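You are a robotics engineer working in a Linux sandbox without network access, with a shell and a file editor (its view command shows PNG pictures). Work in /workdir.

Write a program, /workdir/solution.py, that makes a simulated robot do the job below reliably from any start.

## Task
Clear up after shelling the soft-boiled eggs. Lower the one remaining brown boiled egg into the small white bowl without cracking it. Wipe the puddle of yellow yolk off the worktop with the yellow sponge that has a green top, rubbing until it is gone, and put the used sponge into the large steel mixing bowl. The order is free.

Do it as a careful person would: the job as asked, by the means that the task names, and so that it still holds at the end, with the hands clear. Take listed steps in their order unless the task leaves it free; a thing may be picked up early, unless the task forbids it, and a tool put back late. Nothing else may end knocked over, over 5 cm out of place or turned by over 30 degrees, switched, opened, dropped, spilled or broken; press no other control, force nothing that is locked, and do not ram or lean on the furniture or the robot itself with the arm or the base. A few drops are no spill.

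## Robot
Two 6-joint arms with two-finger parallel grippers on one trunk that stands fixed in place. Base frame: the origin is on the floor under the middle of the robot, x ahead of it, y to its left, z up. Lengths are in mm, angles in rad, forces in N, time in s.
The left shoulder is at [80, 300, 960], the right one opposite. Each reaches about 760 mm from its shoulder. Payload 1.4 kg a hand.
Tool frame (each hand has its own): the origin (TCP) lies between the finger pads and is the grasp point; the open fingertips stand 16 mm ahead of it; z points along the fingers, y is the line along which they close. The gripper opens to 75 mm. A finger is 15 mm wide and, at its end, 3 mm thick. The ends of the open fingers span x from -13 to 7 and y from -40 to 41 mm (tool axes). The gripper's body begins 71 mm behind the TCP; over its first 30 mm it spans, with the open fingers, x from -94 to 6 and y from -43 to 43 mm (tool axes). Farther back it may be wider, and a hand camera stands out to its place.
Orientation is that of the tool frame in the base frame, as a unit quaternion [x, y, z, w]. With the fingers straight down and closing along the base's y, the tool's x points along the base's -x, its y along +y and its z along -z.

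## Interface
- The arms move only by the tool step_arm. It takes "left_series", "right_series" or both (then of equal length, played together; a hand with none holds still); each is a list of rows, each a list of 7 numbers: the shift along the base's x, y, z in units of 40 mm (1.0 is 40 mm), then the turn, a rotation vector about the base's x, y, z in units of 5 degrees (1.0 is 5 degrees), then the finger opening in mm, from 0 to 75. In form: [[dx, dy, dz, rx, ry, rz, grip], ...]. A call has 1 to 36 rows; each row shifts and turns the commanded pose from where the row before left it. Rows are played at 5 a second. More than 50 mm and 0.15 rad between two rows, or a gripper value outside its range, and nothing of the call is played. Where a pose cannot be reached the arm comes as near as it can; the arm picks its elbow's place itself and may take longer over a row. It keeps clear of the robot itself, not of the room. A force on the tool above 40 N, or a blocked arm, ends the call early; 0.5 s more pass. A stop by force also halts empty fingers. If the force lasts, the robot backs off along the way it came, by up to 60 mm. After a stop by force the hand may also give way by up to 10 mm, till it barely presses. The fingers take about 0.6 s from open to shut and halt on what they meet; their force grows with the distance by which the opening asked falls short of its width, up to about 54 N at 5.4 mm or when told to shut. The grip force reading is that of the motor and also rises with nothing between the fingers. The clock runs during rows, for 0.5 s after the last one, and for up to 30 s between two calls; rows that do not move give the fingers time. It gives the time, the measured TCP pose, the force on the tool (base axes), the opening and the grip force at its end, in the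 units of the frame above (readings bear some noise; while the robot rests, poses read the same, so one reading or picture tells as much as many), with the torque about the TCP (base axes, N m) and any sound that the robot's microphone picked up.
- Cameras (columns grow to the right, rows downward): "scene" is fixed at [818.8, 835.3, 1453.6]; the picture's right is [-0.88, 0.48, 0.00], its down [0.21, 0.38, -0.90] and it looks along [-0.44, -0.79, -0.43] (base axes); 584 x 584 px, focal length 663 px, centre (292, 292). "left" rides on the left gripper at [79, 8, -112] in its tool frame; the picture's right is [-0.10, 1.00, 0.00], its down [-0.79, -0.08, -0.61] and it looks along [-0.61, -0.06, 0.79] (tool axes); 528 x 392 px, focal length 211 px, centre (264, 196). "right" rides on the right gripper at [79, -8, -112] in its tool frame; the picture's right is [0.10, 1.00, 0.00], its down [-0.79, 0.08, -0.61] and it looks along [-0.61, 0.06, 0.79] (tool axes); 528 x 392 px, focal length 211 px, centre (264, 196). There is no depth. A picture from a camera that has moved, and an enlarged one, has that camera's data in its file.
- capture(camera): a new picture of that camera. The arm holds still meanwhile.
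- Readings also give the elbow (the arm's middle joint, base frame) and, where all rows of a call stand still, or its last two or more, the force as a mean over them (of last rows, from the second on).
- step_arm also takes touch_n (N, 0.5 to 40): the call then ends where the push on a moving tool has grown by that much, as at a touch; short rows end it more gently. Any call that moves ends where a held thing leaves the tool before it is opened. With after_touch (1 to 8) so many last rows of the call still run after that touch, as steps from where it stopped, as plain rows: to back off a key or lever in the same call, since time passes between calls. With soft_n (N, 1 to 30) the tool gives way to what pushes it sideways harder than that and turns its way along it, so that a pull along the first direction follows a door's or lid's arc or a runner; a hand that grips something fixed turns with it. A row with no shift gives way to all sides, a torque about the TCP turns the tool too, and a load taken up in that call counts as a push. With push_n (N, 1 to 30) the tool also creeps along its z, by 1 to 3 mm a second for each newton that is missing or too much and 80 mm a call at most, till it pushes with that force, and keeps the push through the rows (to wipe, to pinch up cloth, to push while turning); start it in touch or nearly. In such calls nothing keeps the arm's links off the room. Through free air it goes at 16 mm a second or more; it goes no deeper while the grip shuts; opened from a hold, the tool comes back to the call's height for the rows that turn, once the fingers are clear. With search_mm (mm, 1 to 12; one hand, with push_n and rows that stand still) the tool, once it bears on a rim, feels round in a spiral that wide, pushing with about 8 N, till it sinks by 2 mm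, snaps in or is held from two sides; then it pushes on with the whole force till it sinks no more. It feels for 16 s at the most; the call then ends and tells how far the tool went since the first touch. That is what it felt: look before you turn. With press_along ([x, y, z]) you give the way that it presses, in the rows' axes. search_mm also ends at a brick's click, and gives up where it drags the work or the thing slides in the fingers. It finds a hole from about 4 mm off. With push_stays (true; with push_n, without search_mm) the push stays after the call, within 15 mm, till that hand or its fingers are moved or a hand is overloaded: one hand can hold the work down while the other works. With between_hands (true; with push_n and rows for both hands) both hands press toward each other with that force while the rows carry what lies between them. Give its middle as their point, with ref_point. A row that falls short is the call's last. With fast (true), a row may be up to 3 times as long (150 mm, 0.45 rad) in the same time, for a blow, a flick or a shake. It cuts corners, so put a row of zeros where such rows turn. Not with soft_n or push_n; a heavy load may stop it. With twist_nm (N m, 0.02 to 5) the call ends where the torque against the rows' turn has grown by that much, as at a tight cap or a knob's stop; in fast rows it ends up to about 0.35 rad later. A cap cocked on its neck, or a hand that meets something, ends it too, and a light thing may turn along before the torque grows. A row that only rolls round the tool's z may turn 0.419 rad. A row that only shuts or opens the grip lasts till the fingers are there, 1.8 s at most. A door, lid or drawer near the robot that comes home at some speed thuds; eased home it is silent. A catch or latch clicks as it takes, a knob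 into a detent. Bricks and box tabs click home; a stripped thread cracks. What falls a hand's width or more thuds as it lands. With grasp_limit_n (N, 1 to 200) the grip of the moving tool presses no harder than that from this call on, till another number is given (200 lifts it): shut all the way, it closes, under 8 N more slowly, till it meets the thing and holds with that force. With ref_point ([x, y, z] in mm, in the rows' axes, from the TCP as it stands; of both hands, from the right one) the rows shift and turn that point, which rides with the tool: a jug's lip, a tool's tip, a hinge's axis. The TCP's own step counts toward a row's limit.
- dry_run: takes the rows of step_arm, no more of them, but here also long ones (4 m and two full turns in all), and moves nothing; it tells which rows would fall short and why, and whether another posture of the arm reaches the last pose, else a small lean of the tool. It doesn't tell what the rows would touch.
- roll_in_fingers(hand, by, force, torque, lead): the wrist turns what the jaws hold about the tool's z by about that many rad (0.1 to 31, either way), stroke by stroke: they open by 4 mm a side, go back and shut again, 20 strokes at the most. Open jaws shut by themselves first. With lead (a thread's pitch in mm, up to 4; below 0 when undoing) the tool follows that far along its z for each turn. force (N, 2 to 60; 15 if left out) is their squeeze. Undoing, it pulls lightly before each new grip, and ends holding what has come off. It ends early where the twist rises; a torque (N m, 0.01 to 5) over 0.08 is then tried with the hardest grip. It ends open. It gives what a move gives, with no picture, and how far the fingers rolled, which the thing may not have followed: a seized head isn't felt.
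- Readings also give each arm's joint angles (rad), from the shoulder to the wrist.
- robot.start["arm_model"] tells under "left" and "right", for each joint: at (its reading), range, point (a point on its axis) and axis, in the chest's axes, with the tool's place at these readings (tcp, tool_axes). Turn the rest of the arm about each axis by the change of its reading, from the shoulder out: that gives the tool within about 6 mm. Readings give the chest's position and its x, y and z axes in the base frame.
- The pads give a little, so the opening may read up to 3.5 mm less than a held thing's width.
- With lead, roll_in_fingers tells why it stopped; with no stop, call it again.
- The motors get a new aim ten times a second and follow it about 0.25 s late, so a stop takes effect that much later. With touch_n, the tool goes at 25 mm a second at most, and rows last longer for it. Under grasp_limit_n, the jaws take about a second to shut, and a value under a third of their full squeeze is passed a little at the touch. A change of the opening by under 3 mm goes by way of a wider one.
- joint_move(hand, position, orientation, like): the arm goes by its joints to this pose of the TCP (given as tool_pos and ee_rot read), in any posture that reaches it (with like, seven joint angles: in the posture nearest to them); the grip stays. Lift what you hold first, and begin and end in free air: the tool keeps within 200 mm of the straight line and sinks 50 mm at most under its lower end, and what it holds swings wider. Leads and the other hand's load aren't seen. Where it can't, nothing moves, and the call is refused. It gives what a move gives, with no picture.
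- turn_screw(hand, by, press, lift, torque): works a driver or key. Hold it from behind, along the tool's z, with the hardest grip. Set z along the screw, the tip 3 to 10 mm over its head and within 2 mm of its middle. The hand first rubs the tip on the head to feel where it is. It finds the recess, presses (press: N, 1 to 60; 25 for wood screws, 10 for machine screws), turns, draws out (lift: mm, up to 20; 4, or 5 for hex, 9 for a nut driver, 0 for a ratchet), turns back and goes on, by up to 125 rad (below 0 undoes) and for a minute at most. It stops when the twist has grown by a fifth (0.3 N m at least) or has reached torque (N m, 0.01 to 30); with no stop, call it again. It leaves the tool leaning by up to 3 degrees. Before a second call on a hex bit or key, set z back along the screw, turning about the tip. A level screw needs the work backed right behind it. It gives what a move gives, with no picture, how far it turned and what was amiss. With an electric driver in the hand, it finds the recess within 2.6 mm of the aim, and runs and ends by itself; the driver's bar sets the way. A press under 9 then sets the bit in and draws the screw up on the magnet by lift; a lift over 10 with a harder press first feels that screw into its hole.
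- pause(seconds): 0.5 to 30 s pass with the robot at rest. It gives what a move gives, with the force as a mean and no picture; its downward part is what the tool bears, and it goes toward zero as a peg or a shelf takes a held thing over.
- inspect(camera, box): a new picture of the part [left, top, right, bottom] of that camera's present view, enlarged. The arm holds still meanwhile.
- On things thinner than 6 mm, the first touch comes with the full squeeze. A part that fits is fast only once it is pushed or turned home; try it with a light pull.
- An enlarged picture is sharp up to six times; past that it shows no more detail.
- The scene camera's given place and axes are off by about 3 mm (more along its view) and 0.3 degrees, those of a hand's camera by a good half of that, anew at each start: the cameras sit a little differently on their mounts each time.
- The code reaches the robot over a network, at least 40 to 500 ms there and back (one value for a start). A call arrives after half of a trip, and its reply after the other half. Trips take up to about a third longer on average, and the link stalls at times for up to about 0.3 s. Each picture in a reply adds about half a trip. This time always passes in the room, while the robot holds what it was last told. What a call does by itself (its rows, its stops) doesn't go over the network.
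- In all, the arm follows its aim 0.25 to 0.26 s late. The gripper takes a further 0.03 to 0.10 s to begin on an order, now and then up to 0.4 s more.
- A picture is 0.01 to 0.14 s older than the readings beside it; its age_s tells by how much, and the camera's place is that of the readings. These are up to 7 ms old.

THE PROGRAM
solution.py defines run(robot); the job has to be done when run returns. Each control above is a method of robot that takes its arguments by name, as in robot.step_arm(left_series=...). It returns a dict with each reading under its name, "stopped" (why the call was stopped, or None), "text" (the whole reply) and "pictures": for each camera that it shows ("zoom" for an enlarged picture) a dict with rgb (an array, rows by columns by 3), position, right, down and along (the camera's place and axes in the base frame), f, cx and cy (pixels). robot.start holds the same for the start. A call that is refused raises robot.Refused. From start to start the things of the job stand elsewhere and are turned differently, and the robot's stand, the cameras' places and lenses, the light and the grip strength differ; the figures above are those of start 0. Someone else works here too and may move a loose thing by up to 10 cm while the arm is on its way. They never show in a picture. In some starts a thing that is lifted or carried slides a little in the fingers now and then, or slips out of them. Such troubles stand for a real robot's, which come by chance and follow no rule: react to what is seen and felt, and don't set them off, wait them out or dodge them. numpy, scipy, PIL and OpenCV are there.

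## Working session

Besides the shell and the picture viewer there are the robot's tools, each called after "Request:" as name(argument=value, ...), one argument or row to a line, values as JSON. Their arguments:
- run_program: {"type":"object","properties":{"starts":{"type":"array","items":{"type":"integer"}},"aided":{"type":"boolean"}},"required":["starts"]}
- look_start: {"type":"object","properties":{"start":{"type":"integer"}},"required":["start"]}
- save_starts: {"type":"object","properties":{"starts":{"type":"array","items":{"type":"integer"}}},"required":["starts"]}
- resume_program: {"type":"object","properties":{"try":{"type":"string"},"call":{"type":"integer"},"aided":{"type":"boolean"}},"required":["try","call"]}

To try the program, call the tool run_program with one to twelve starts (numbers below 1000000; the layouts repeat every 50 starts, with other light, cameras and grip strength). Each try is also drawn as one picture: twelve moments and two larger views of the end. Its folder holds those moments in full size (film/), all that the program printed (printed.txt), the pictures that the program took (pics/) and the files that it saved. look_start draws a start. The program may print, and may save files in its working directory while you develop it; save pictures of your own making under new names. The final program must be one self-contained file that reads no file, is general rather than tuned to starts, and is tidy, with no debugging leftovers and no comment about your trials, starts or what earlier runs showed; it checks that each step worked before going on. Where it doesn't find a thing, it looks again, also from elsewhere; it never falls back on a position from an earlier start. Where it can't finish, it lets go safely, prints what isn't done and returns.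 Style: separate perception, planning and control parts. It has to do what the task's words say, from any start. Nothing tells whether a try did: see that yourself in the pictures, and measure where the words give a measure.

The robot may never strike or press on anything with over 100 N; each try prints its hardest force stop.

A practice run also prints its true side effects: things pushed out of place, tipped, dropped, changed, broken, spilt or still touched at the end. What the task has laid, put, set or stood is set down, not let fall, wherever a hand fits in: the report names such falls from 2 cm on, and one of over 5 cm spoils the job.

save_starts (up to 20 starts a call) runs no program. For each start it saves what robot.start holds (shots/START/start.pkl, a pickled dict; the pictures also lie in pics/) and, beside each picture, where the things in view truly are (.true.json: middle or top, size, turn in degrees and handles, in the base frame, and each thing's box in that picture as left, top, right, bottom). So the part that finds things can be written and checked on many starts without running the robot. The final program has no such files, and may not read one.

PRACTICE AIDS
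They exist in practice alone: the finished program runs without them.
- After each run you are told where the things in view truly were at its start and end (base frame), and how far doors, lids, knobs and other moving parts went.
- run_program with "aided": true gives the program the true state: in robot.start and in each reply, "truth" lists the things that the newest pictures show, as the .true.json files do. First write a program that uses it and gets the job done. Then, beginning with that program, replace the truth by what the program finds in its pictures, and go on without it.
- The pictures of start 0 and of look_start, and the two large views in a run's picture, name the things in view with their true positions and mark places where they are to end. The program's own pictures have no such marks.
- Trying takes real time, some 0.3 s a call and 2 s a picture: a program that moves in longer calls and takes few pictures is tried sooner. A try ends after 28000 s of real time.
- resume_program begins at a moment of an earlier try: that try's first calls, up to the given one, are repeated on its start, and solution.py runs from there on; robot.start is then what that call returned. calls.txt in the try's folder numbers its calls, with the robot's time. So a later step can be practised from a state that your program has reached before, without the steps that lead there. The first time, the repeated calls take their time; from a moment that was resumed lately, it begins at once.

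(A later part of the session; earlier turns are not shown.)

```bash
cd /workdir && wc -l src/*.py && cat src/0_head.py && cat src/3_ctl.py
```

```text
  109 src/0_head.py
  372 src/1_perc.py
  456 src/2_plan.py
  723 src/3_ctl.py
   56 src/9_dev.py
 1716 total
"""Clear up after shelling the eggs.

The left hand lowers the egg into the white bowl. The right hand wipes up the yolk
with the sponge and sets the sponge down in the steel bowl.

Lengths are in mm and in the base frame. A pose is a pair of the TCP's place and a
matrix whose columns are the tool's axes.
"""
import itertools
import math
from dataclasses import dataclass

import cv2
import numpy as np
from scipy.ndimage import map_coordinates, minimum_filter1d
from scipy.optimize import least_squares
from scipy.spatial.transform import Rotation

# ======================================================================================
# The things of the job, and geometry
# ======================================================================================

WORKTOP = 900.0
WORK_AREA = np.array([[270.0, -640.0], [860.0, 640.0]])
EGG_HALF = np.array([28.5, 21.7, 21.7])
SPONGE_HALF = np.array([48.0, 33.0, 16.0])
SCOURER = 9.5  # thickness of the sponge's green layer


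@dataclass(frozen=True)
class BowlShape:
    """A bowl: its wall as (radius, height) from the middle to the rim, and its lip's width."""
    name: str
    wall: tuple
    lip: float
    least_score: float  # that a picture has to give it

    @property
    def radius(self):
        return self.wall[-1][0]

    @property
    def height(self):
        return self.wall[-1][1]


WHITE_BOWL = BowlShape("white bowl", ((0, 6), (28, 6), (46, 16), (61, 32), (71, 51), (75, 67)), 4.0, 0.32)
STEEL_BOWL = BowlShape("steel bowl", ((0, 1), (45, 1), (68, 19), (87, 43), (99, 72), (103, 97), (110, 99)), 7.0, 0.24)


@dataclass
class Thing:
    """Where a thing lies: its middle, and its axes (length, width, height) as columns."""
    centre: np.ndarray
    axes: np.ndarray

    @property
    def yaw(self):
        return math.degrees(math.atan2(self.axes[1, 0], self.axes[0, 0]))

    def apart(self, other):
        """How differently two things lie; a degree counts as a mm."""
        return flat_distance(self.centre, other.centre) + abs(wrap(self.yaw - other.yaw, 180))


X, Y, UP = np.eye(3)


def unit(v):
    return v / np.maximum(np.linalg.norm(v, axis=-1, keepdims=True), 1e-9)


def rotation(vector):
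    return Rotation.from_rotvec(vector).as_matrix()


def rotation_vector(matrix):
    return Rotation.from_matrix(matrix).as_rotvec()


def about(axis, radians):
    return rotation(np.multiply.outer(radians, axis))


def yawed(degrees):
    return about(UP, np.radians(degrees))


def circle(count):
    """Evenly spaced points on the level unit circle."""
    return yawed(np.arange(count) * 360 / count)[:, :, 0]


def wrap(angle, period):
    return (angle + period / 2) % period - period / 2


def flat_distance(a, b):
    return np.linalg.norm((np.asarray(a) - b)[..., :2], axis=-1)


def grid(*values):
    return np.array(list(itertools.product(*values)), float)


def in_work_area(point):
    return np.all((point[..., :2] > WORK_AREA[0]) & (point[..., :2] < WORK_AREA[1]), axis=-1)


# ======================================================================================
# Control
# ======================================================================================

EGG_SQUEEZE, EGG_HOLD, SPONGE_SQUEEZE, PINCH = 7.0, 14.0, 9.0, 50.0  # N
MOST_LAG, MOST_LAG_PULLING = 55.0, 135.0  # of the hand behind its aim; the latter is about 35 N
RUB_DEPTH = 18.0  # how far the aim lies under the rubbing hand; about 5 N
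BOWL_SHIFT = 42.0  # how far the white bowl may be slid, once, to get at the egg
SPLASH = 100.0  # how far round the puddle yolk is looked for
LOOKOUTS = ((540, 220), (600, 420), (680, 120), (430, 60), (430, 380))  # for the left hand; mirrored for the right
ATTEMPTS, RUBBING_ROUNDS = 8, 12


class Setback(Exception):
    """A step did not work out; the part of the job that it belongs to is begun again."""


class Impasse(Exception):
    """Trying again would not help."""


def succeeds(step):
    try:
        step()
    except Setback as setback:
        print(f"Setback: {setback}")
        return False
    return True


class Arm:
    """Moves one arm and takes its pictures. All poses are corrected by the arm's calibration."""

    def __init__(self, robot, side):
        self.robot, self.side = robot, side
        joints = np.array(robot.start["arm_model"][side]["point"]) + robot.start["chest position"]
        self.model = ArmModel(np.array([*joints[0, :2], joints[1, 2]]))
        self.grip = OPEN
        self.squeeze = 200.0
        self.most_lag = MOST_LAG
        self.held = None  # the thing in the fingers, in the tool frame
        self.load = np.zeros((0, 3))  # its surface
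        self.taken_at = None  # the pose in which it was gripped
        self.level = WORKTOP  # the worktop's height by this arm's readings
        self._take_readings(robot.start)
        self.aim = (self.place, self.read_axes)
        self.camera = self._view(robot.start["pictures"][side])  # in the tool frame
        self.camera.turn(self.pose[1].T, self.place)
        self.camera.origin -= self.place

    @property
    def pose(self):
        return self.place, self.model.true_axes(self.place, self.read_axes)

    @property
    def aimed_pose(self):
        return self.aim[0], self.model.true_axes(*self.aim)

    @property
    def lag(self):
        """How far the aim lies beyond the hand."""
        return self.aim[0] - self.place

    @property
    def body(self):
        """Points on the hand and its load, in the tool frame."""
        return np.vstack([*hand_points(max(self.grip, self.width)), self.load])[::3]

    def _take_readings(self, reply):
        self.place = np.array(reply[f"{self.side}_tool_pos"], float)
        self.read_axes = Rotation.from_quat(reply[f"{self.side}_ee_rot"]).as_matrix()
        self.width = reply[f"{self.side}_width"]
        self.joints = list(reply[f"{self.side}_joint angles"])

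    def _play(self, rows):
        for first in range(0, len(rows), 36):
            try:
                reply = self.robot.step_arm(**{f"{self.side}_series": rows[first:first + 36]},
                                            grasp_limit_n=self.squeeze)
            except self.robot.Refused as refusal:
                self.aim = (self.place, self.read_axes)
                raise Setback(f"a move was refused ({refusal})") from refusal
            self._take_readings(reply)
            trace(self, reply, len(rows))  #DEV
            if reply["stopped"] or np.linalg.norm(self.lag) > self.most_lag:
                self.aim = (self.place, self.read_axes)
                raise Setback(reply["stopped"] or "the hand does not follow its aim")
        if self.held is not None and self.width < 15:
            raise Setback("the fingers have lost what they held")

    def follow(self, poses, speed=150.0):
        """Aim along straight lines through these poses, at up to this speed in mm/s, and stop softly."""
        steps = []
        for pose in poses:
            if np.linalg.norm(pose[0] - self.aim[0]) < 0.3 and angle_between(pose[1], self.aimed_pose[1]) < 0.3:
                continue
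            places, axes = self.model.nearest(*straight(self.aimed_pose, pose, speed / 5, min(6.0, speed / 10)))
            for aim in zip(places, self.model.read_axes(places, axes)):
                shift, turn = aim[0] - self.aim[0], np.degrees(rotation_vector(aim[1] @ self.aim[1].T))
                strides = np.abs(self.model.inverse(*aim)[0] - self.model.inverse(*self.aim)[0]) / self.model.STRIDE
                parts = math.ceil(max(np.linalg.norm(shift) / 45, np.linalg.norm(turn) / 8, *strides, 1))
                steps += [np.concatenate([shift / 40, turn / 5]) / parts] * parts
                self.aim = aim
        if steps and speed > 35:
            steps[-1:] = [steps[-1] * share for share in (0.55, 0.3, 0.15)]
        self._play([[*map(float, step), self.grip] for step in steps])

    def reach(self, pose, speed=50.0):
        """Bring the hand itself, not just its aim, to a nearby pose."""
        self.follow([(pose[0] + self.lag.clip(-16, 16), pose[1])], speed)

    def settle(self, pose, sideways=1.5, otherwise=4.0):
        """Correct what the soft joints leave over, most finely along the line of closing."""
        for _ in range(3):
            miss = pose[0] - self.place
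            across = (miss @ pose[1][:, 1]) * pose[1][:, 1]
            if np.linalg.norm(miss - across) > otherwise:
                self.shift(across + 0.7 * (miss - across).clip(-12, 12), speed=30)
            elif np.linalg.norm(across) > sideways:
                self.shift(across, speed=30)
            else:
                return

    def shift(self, by, speed=80.0):
        self.follow([(self.aim[0] + by, self.aimed_pose[1])], speed)

    def touch_down(self, expected):
        """Sink slowly till the hand stays farther behind its aim than the joints' friction explains."""
        down = -UP - 0.25 * yawed(self.model.bearing(self.place))[:, 0]  # under a push the hand strays outward
        for _ in range(8):
            height = self.place[2]
            push = 20.0 if height > expected + 4 else 14.0
            self.shift(down * np.clip(push + self.lag[2], 2, 12), speed=15)
            if height - self.place[2] < 1.0 and self.lag[2] < 2 - push:
                return

    def held_back(self, way):
        """Whether the hand has followed a move along this way less than it does when free."""
        return self.lag @ unit(way * (1, 1, 0)) > 10

    def pull(self, way):
        """Pull harder and harder till the load follows, but not beyond the robot's limit of force."""
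        start = self.pose
        self.most_lag = MOST_LAG_PULLING
        try:
            self.shift(way * 80, speed=50)
            while self.held_back(way):
                self.shift(way * 12, speed=30)
        except Setback as setback:
            if self.width < 1:
                raise
            succeeds(lambda: self.follow([start], speed=50))
            raise Impasse("the load is stuck fast") from setback
        finally:
            self.most_lag = MOST_LAG

    def renew_aim(self):
        """Give the aim outright; after a stop, it is not known exactly where the robot has put it."""
        self.aim = self.model.forward(np.clip(self.model.inverse(*self.aim)[0], self.model.LOW, self.model.HIGH))
        try:
            self._take_readings(self.robot.joint_move(
                hand=self.side, position=self.aim[0].tolist(), like=self.joints,
                orientation=Rotation.from_matrix(self.aim[1]).as_quat().tolist()))
        except self.robot.Refused as refusal:
            raise Setback(f"a move was refused ({refusal})") from refusal
        note('renewed aim', self.lag)  #DEV

    def travel(self, worktop, pose, speed=150.0):
        end = (pose[0] + UP * 3, pose[1])
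        self.follow(plan_route(self.model, worktop, self.aimed_pose, end, self.body, self.held is not None), speed)

    def wait(self, seconds):
        self._play([[0.0] * 6 + [self.grip]] * math.ceil(seconds * 5))

    def open(self, opening=OPEN):
        self.held, self.load, self.grip = None, np.zeros((0, 3)), float(min(opening, OPEN))
        self.wait(0.4)

    def close(self, squeeze):
        """Shut the fingers with a limited force, and wait till they have come to rest."""
        self.shift(-0.55 * self.lag)  # or the hand would creep toward its aim meanwhile
        self.grip, self.squeeze = 0.0, squeeze
        for _ in range(6):
            before = self.width
            try:
                self.wait(0.4)
            except Setback:
                continue
            if abs(before - self.width) < 1:
                return

    def hold(self, thing, surface, grip):
        """Note a thing on the worktop as gripped in this pose: the fingers have drawn it to their middle."""
        self.level = WORKTOP + 0.7 * np.clip(thing.centre[2] + surface[:, 2].min() - WORKTOP, -20, 20)
        place, axes = self.taken_at = grip
        self.held = Thing((thing.centre - place) @ axes * (1, 0, 1), axes.T @ thing.axes)
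        self.load = surface @ self.held.axes.T + self.held.centre

    def carried(self):
        """The held thing in the base frame."""
        place, axes = self.pose
        return Thing(place + axes @ self.held.centre, axes @ self.held.axes)

    def _view(self, picture, whole=True):
        view = View(picture)
        for points in (np.vstack(hand_points(self.width)), self.load):
            view.clear &= ~grown(view.silhouette(placed(points, self.place, self.read_axes)), 6)
        if whole and (view.origin[2] > WORKTOP + 110 or not self.model.sightings):
            self.model.calibrate(self.place, self.read_axes, *straight_edges(view))
        view.turn(self.pose[1] @ self.read_axes.T, self.place)
        return view

    def look(self, box=None):
        """A picture by the hand's camera, or the part of it in `box`, enlarged."""
        if box is None:
            view = self._view(self.robot.capture(camera=self.side)["pictures"][self.side])
        else:
            view = self._view(self.robot.inspect(camera=self.side, box=box)["pictures"]["zoom"], whole=False)
        keep(self, view)  #DEV
        return view


class Job:
    """What both parts of the job need: finding things, coming near them and setting them down in a bowl."""

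    def __init__(self, robot, arm, worktop, bowl):
        self.robot, self.arm, self.worktop, self.bowl = robot, arm, worktop, bowl
        self.done = False

    def scene(self):
        return View(self.robot.capture(camera="scene")["pictures"]["scene"])

    def search_bowl(self, view):
        """The bowl, anywhere in front of this arm."""
        return find_bowl(view, self.bowl, near=self.arm.model.base + X * 480, within=300)

    def note_bowl(self, view):
        foot, known = self.search_bowl(view), self.worktop.bowls.get(self.bowl)
        if foot is not None and (known is None or flat_distance(foot, known) > 30):
            self.worktop.bowls[self.bowl] = foot
            compare(self.bowl.name, 'scene', foot)  #DEV

    def look_round(self, first=None):
        """Pictures of the worktop by the hand's camera, from one place after another."""
        model = self.arm.model
        side = math.copysign(1, model.base[1])
        spots = [np.array([x, side * y, WORKTOP]) for x, y in LOOKOUTS]
        for spot in spots if first is None else [first] + spots:
            self.arm.travel(self.worktop, plan_look(model, spot, height=190, before=110))
            yield self.arm.look()

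    def locate(self, name, finder):
        """Find a thing with the scene camera, or else with the hand's."""
        view = self.scene()
        self.note_bowl(view)
        found = finder(view)
        views = self.look_round()
        while found is None:
            view = next(views, None)
            if view is None:
                raise Setback(f"the {name} is nowhere to be seen")
< truncated lines 378-501 >
...ure_of_bowl) and succeeds(self.attempt)
                if self.done:
                    break
                succeeds(self.recover)
        except Impasse as impasse:
            print(f"Giving up: {impasse}")
            succeeds(self.recover)
        if self.arm.held is not None and not succeeds(self.put_back):
            succeeds(self.recover)
            succeeds(self.put_back)
        succeeds(self.park)

    def make_sure_of_bowl(self):
        """An empty hand sees more, and no way is safe while the bowl's place is unknown."""
        if self.bowl not in self.worktop.bowls:
            self.worktop.bowls[self.bowl] = self.locate(self.bowl.name, self.search_bowl)


class EggJob(Job):
    """Lowers the egg into the white bowl."""

    def __init__(self, robot, arm, worktop):
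        super().__init__(robot, arm, worktop, WHITE_BOWL)
        self.bowl_shifted = False

    def attempt(self):
        if self.arm.held is None:
            self.pick_up()
        self.put_into_bowl(fragility=0.5)
        if not self.lies_in_bowl(egg_colour):
            raise Setback("the egg is not to be seen in the bowl")

    def release_opening(self):
        return self.arm.width + 9

    def plan_grasp(self):
        worktop = self.worktop
        goal, cost = plan_egg_grasp(self.arm.model, worktop, self.arm.pose[1])
        if cost > 16 and not self.bowl_shifted and flat_distance(worktop.egg.centre, worktop.bowls[self.bowl]) < 135:
            self.make_room()
            raise Setback("the bowl stood too near the egg")
        if cost > 45:
            raise Setback("the egg lies where the fingers cannot get round it")
        return goal

    def make_room(self):
        """Slide the bowl a little away from the egg, with the shut fingers pressed on its bottom."""
        arm, worktop = self.arm, self.worktop
        self.sight_bowl()
        away = unit((worktop.bowls[self.bowl] - worktop.egg.centre) * (1, 1, 0))
        over, inside, _ = plan_set_down(arm.model, worktop, self.bowl, hand_points(0)[0], 0, fragility=0.5)
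        arm.open(0)
        arm.follow([over], speed=90)
        arm.reach(inside, speed=40)
        arm.touch_down(inside[0][2])
        self.bowl_shifted = True
        arm.shift(away * BOWL_SHIFT, speed=25)
        arm.shift(-arm.lag * (0.7, 0.7, 0))
        arm.shift(over[0] - inside[0], speed=60)
        arm.open()
        self.sight_bowl()

    def pick_up(self):
        arm, worktop = self.arm, self.worktop
        worktop.egg = self.locate("egg", find_egg)
        goal = self.hover("egg", find_egg, self.plan_grasp, gaps=(125, 48), sideways=4.0)
        arm.reach(backed_off(goal, 2), speed=45)
        for slack in (6, 8, 11):
            self.straddle()
            arm.close(EGG_SQUEEZE)
            if not 36 < arm.width < 62:
                raise Setback("the fingers did not close on the egg")
            miss = self.egg_off_grip()
            note('egg held', miss + EGG_IN_TOOL)  #DEV
            if np.abs(miss).max() < slack:
                break
            arm.open()
        else:
            raise Setback("the fingers get no sure hold of the egg")
        arm.hold(worktop.egg, EGG_SURFACE[::5], arm.pose)
        arm.squeeze = EGG_HOLD
        worktop.egg = None
        arm.follow([backed_off(arm.aimed_pose, 45)], speed=50)

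    def egg_off_grip(self):
        """How far the egg lies from its place between the fingers, in the tool's axes."""
        arm = self.arm
        egg = find_egg(arm.look(), arm.level)
        compare('egg', 'between', egg)  #DEV
        if egg is None or flat_distance(egg.centre, arm.place) > 25:
            raise Setback("the egg is not between the fingers")
        self.worktop.egg = egg
        return (egg.centre - arm.place) @ arm.pose[1] - EGG_IN_TOOL

    def straddle(self):
        for allowance in (2.5, 3.0, 3.5, 4.0, 4.5):
            miss = self.egg_off_grip()
            note('egg in tool', miss + EGG_IN_TOOL)  #DEV
            if np.all(np.abs(miss) < (allowance, 5, allowance)):
                return
            self.arm.shift(0.8 * self.arm.pose[1] @ miss, speed=20)
        raise Setback("the fingers do not come to rest round the egg")


class SpongeJob(Job):
    """Wipes up the yolk and puts the sponge into the steel bowl. The helper's hand watches the wiping."""

    def __init__(self, robot, arm, worktop, helper):
        super().__init__(robot, arm, worktop, STEEL_BOWL)
        self.helper = helper
        self.mismatch = None  # between the places at which the two hands see the same spot
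        self.grips = 0  # each further one is deeper and firmer
        self.rounds_left = RUBBING_ROUNDS
        self.wiped = False

    def attempt(self):
        if self.arm.held is None:
            self.pick_up()
        if self.rounds_left and not self.wiped:
            try:
                self.wipe()
            finally:
                succeeds(self.helper.park)
        self.put_into_bowl(fragility=0.15)
        if not self.lies_in_bowl(green_colour):
            raise Setback("the sponge is not to be seen in the bowl")

    def release_opening(self):
        return OPEN - 1

    def find_yolk(self):
        worktop = self.worktop
        guess = find_puddle(self.scene(), sponge=worktop.sponge)
        for view in self.look_round(worktop.sponge.centre if guess is None else guess):
            worktop.yolk = find_puddle(view, sponge=find_sponge(view))
            note('yolk', guess, worktop.yolk)  #DEV
            if worktop.yolk is not None:
                return
        raise Setback("the yolk is nowhere to be seen")

    def plan_grasp(self):
        return plan_sponge_grasp(self.arm.model, self.worktop, self.worktop.sponge, deeper=min(3 * self.grips, 6))

    def sight_sponge(self):
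        arm, worktop = self.arm, self.worktop
        for _ in range(4):
            arm.travel(worktop, plan_look(arm.model, worktop.sponge.centre, height=125, before=55))
            seen = find_sponge(arm.look(), arm.level)
            if seen is None:
                break
            compare('sponge', 'sight', seen)  #DEV
            moved, worktop.sponge = flat_distance(seen.centre, worktop.sponge.centre), seen
            if moved < 40:
                return
        raise Setback("the sponge is no longer in view")

    def nudge(self):
        """Press the fingertips on the sponge, and slide and turn it. Gives whether it went along."""
        arm, sponge = self.arm, self.worktop.sponge
        opening, axes, shift, turn = plan_nudge(arm.model, self.worktop)
        arm.open(opening)
        touch = pressing_pose(sponge.centre, axes)
        arm.travel(self.worktop, arm.model.nearest(touch[0] + UP * 55, axes))
        arm.reach((touch[0] + UP * 18, axes))
        lag = np.minimum(arm.lag, 3) - UP * 15
        arm.follow([(touch[0] + lag, axes)], speed=35)
        shift = shift + unit(shift) * 10
        poses = [pressing_pose(sponge.centre + lag + share * shift, yawed(share * turn) @ axes)
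                 for share in np.linspace(0.25, 1, 4)]
        arm.follow(poses, speed=40)
        arm.shift(-arm.lag * (0.7, 0.7, 0))
        arm.shift(UP * 65)
        arm.open()
        meant = self.worktop.sponge = Thing(sponge.centre + shift, yawed(turn) @ sponge.axes)
        self.sight_sponge()
        return self.worktop.sponge.apart(meant) < self.worktop.sponge.apart(sponge)

    def pinch(self):
        """Set the open fingers round a corner of the sponge. Gives their pose."""
        arm = self.arm
        grip = self.hover("sponge", find_sponge, lambda: plan_pinch(arm.model, self.worktop)[0], gaps=(75, 45), sideways=3.0)
        arm.reach(grip, speed=45)
        arm.settle(grip, sideways=3.0)
        return grip

    def pull_free(self, grip):
        """Squeeze the sponge hard, pull it out from under what has caught it, and lay it down nearer."""
        arm, worktop, sponge = self.arm, self.worktop, self.worktop.sponge
        place, axes = plan_lay_down(arm.model, worktop, grip)
        arm.close(PINCH)
        arm.pull(plan_pull(arm.model, worktop, grip))
        worktop.sponge = None
        over = arm.model.nearest(place + UP * 60, axes)
        arm.travel(worktop, over, speed=100)
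        arm.reach((place + UP * 8, axes))
        arm.open()
        arm.follow([over], speed=60)
        turn = axes @ grip[1].T
        worktop.sponge = Thing(place + turn @ (sponge.centre - grip[0]), turn @ sponge.axes)
        self.sight_sponge()

    def topple(self):
        arm = self.arm
        start, end = plan_topple(arm.model, self.worktop)
        arm.open(0)
        arm.travel(self.worktop, arm.model.nearest(start[0] + UP * 55, start[1]))
        arm.reach(start)
        arm.settle(start, sideways=6.0, otherwise=6.0)
        arm.reach(end, speed=60)
        arm.shift(UP * 70)
        arm.open()
        self.sight_sponge()

    def make_grippable(self):
        """Lay the sponge flat and shift it, as far as needed. Gives how awkward the grip may still be."""
        self.sight_sponge()
        for bearable in (4, 6, 8, 10, 12, 14):
            note('sponge grasp cost', self.plan_grasp()[1])  #DEV
            if abs(self.worktop.sponge.axes[2, 2]) < 0.5:
                self.topple()
            elif self.plan_grasp()[1] <= bearable:
                return bearable
            elif not self.nudge() and plan_pinch(self.arm.model, self.worktop)[1] < 20:
                self.pull_free(self.pinch())
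        raise Setback("the sponge lies where the fingers cannot get round it")

    def pick_up(self):
        arm, worktop = self.arm, self.worktop
        worktop.sponge = self.locate("sponge", find_sponge)
        if worktop.yolk is None:
            self.find_yolk()
        bearable = self.make_grippable() + 6

        def plan():
            goal, cost = self.plan_grasp()
            if cost > bearable or abs(worktop.sponge.axes[2, 2]) < 0.5:
                raise Setback("the sponge now lies awkwardly")
            return goal

        goal = self.hover("sponge", find_sponge, plan, gaps=(85, 45), sideways=1.5)
        arm.reach(goal, speed=45)
        for deeper in (0, 5, 9):
            arm.settle((goal[0] - UP * deeper, goal[1]), sideways=3.0)
            arm.close(SPONGE_SQUEEZE)
            if arm.width > 34:
                break
            arm.open()  # only its upper edge was pinched
        if not 34 < arm.width < 60:
            raise Setback("the fingers did not close on the sponge")
        grip, way = arm.pose, plan_pull(arm.model, worktop, arm.pose)
        arm.squeeze += min(2 * self.grips, 6)
        arm.shift(way * 55, speed=50)
        if arm.held_back(way):
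            self.pull_free(grip)
            raise Setback("the sponge was caught, and has to be gripped anew")
        arm.hold(Thing(worktop.sponge.centre, yawed(worktop.sponge.yaw)), SPONGE_SURFACE, grip)
        self.grips += 1
        worktop.sponge = None

    def flat_pose(self, spot, height):
        """The pose that holds the sponge flat, this high over a spot of the worktop."""
        arm = self.arm
        forward = math.copysign(1, arm.held.axes[2, 0])
        axes = yawed(arm.model.bearing(self.worktop.yolk) + 90 * (1 - forward)) @ arm.held.axes.T
        return np.array([*spot[:2], arm.level + SPONGE_HALF[2] + height]) - axes @ arm.held.centre, axes

    def watch_yolk(self):
        """Point the helper's camera at the yolk. Gives the part of its picture to look at."""
        watcher, yolk = self.helper.arm, self.worktop.yolk
        watcher.travel(self.worktop, plan_look(watcher.model, yolk, height=215, before=230))
        box = watcher.look().box_round(yolk + circle(24) * (SPLASH + 10))
        if self.mismatch is None:
            puddle = find_puddle(watcher.look(box), sponge=self.arm.carried())
            same = puddle is not None and flat_distance(puddle, yolk) < 30
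            self.mismatch = puddle - yolk if same else np.zeros(3)
            note('mismatch', puddle, self.mismatch)  #DEV
        return box

    def stand_by(self):
        """Hold the sponge out of the helper's view of the yolk: beside it or, for lack of room, higher up."""
        arm, worktop = self.arm, self.worktop
        poses = [self.flat_pose(worktop.yolk - Y * (SPLASH + 50 - nearer), 45 + 0.8 * nearer) for nearer in (0, 35, 70, 105)]
        places, axes = map(np.array, zip(*poses))
        cost = arm.model.strain(places, axes) + crowding(worktop.gap(placed(arm.body, places, axes)), 45)
        arm.travel(worktop, poses[(cost + 0.2 * np.arange(len(poses))).argmin()], speed=120)

    def rub(self, spots):
        """Rub to and fro on the yolk, at one place after another."""
        arm = self.arm
        along = yawed(arm.model.bearing(self.worktop.yolk))[:, 0]
        strokes = plan_strokes(spots, along, count=6 if len(spots) > 60 else 4)
        arm.travel(self.worktop, self.flat_pose(strokes[0], 40), speed=120)
        place, axes = self.flat_pose(strokes[0], -3)
        arm.reach((place, axes), speed=40)
        arm.touch_down(place[2])
        height = arm.place[2]
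        for index, stroke in enumerate(strokes):
            place = np.array([*self.flat_pose(stroke, 0)[0][:2], height - RUB_DEPTH])
            if index:
                arm.follow([(place + UP * (RUB_DEPTH + 28), axes), (place, axes)], speed=70)
            ends = [place + along * way for way in (22, -26, 30, -30, 30, -12)]
            arm.follow([(end, axes) for end in (*ends, place + UP * RUB_DEPTH, place + UP * (RUB_DEPTH + 32))])

    def wipe(self):
        self.stand_by()
        box = self.watch_yolk()
        while True:
            view = self.helper.arm.look(box)
            spots, seen = find_smears(view, self.worktop.yolk + self.mismatch, SPLASH, self.arm.carried())
            note('smears', len(spots), 'seen', seen)  #DEV
            if seen < 0.8:
                raise Setback("the place of the yolk is hidden")
            self.wiped = len(spots) < 5
            if self.wiped or not self.rounds_left:
                return
            self.rounds_left -= 1
            self.rub(spots - self.mismatch)
            self.stand_by()


def run(robot):
    robot = Recorder(robot)  #DEV
    worktop = Worktop()
    egg_job = EggJob(robot, Arm(robot, "left"), worktop)
    sponge_job = SpongeJob(robot, Arm(robot, "right"), worktop, helper=egg_job)
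    jobs = (egg_job, sponge_job)
    view = View(robot.start["pictures"]["scene"])
    worktop.egg, worktop.sponge = find_egg(view), find_sponge(view)
    for job in jobs:
        job.note_bowl(view)
        succeeds(job.get_ready)
    for job in jobs:
        job.carry_out()
    for done, step in ((egg_job.done, "lowering the egg into the white bowl"),
                       (sponge_job.wiped, "wiping up the yolk"),
                       (sponge_job.done, "putting the sponge into the steel bowl")):
        print(f"{'Done' if done else 'NOT done'}: {step}")
    note('RESULT', egg_job.done, sponge_job.wiped, sponge_job.done)  #DEV
    finale(robot, worktop)  #DEV
```

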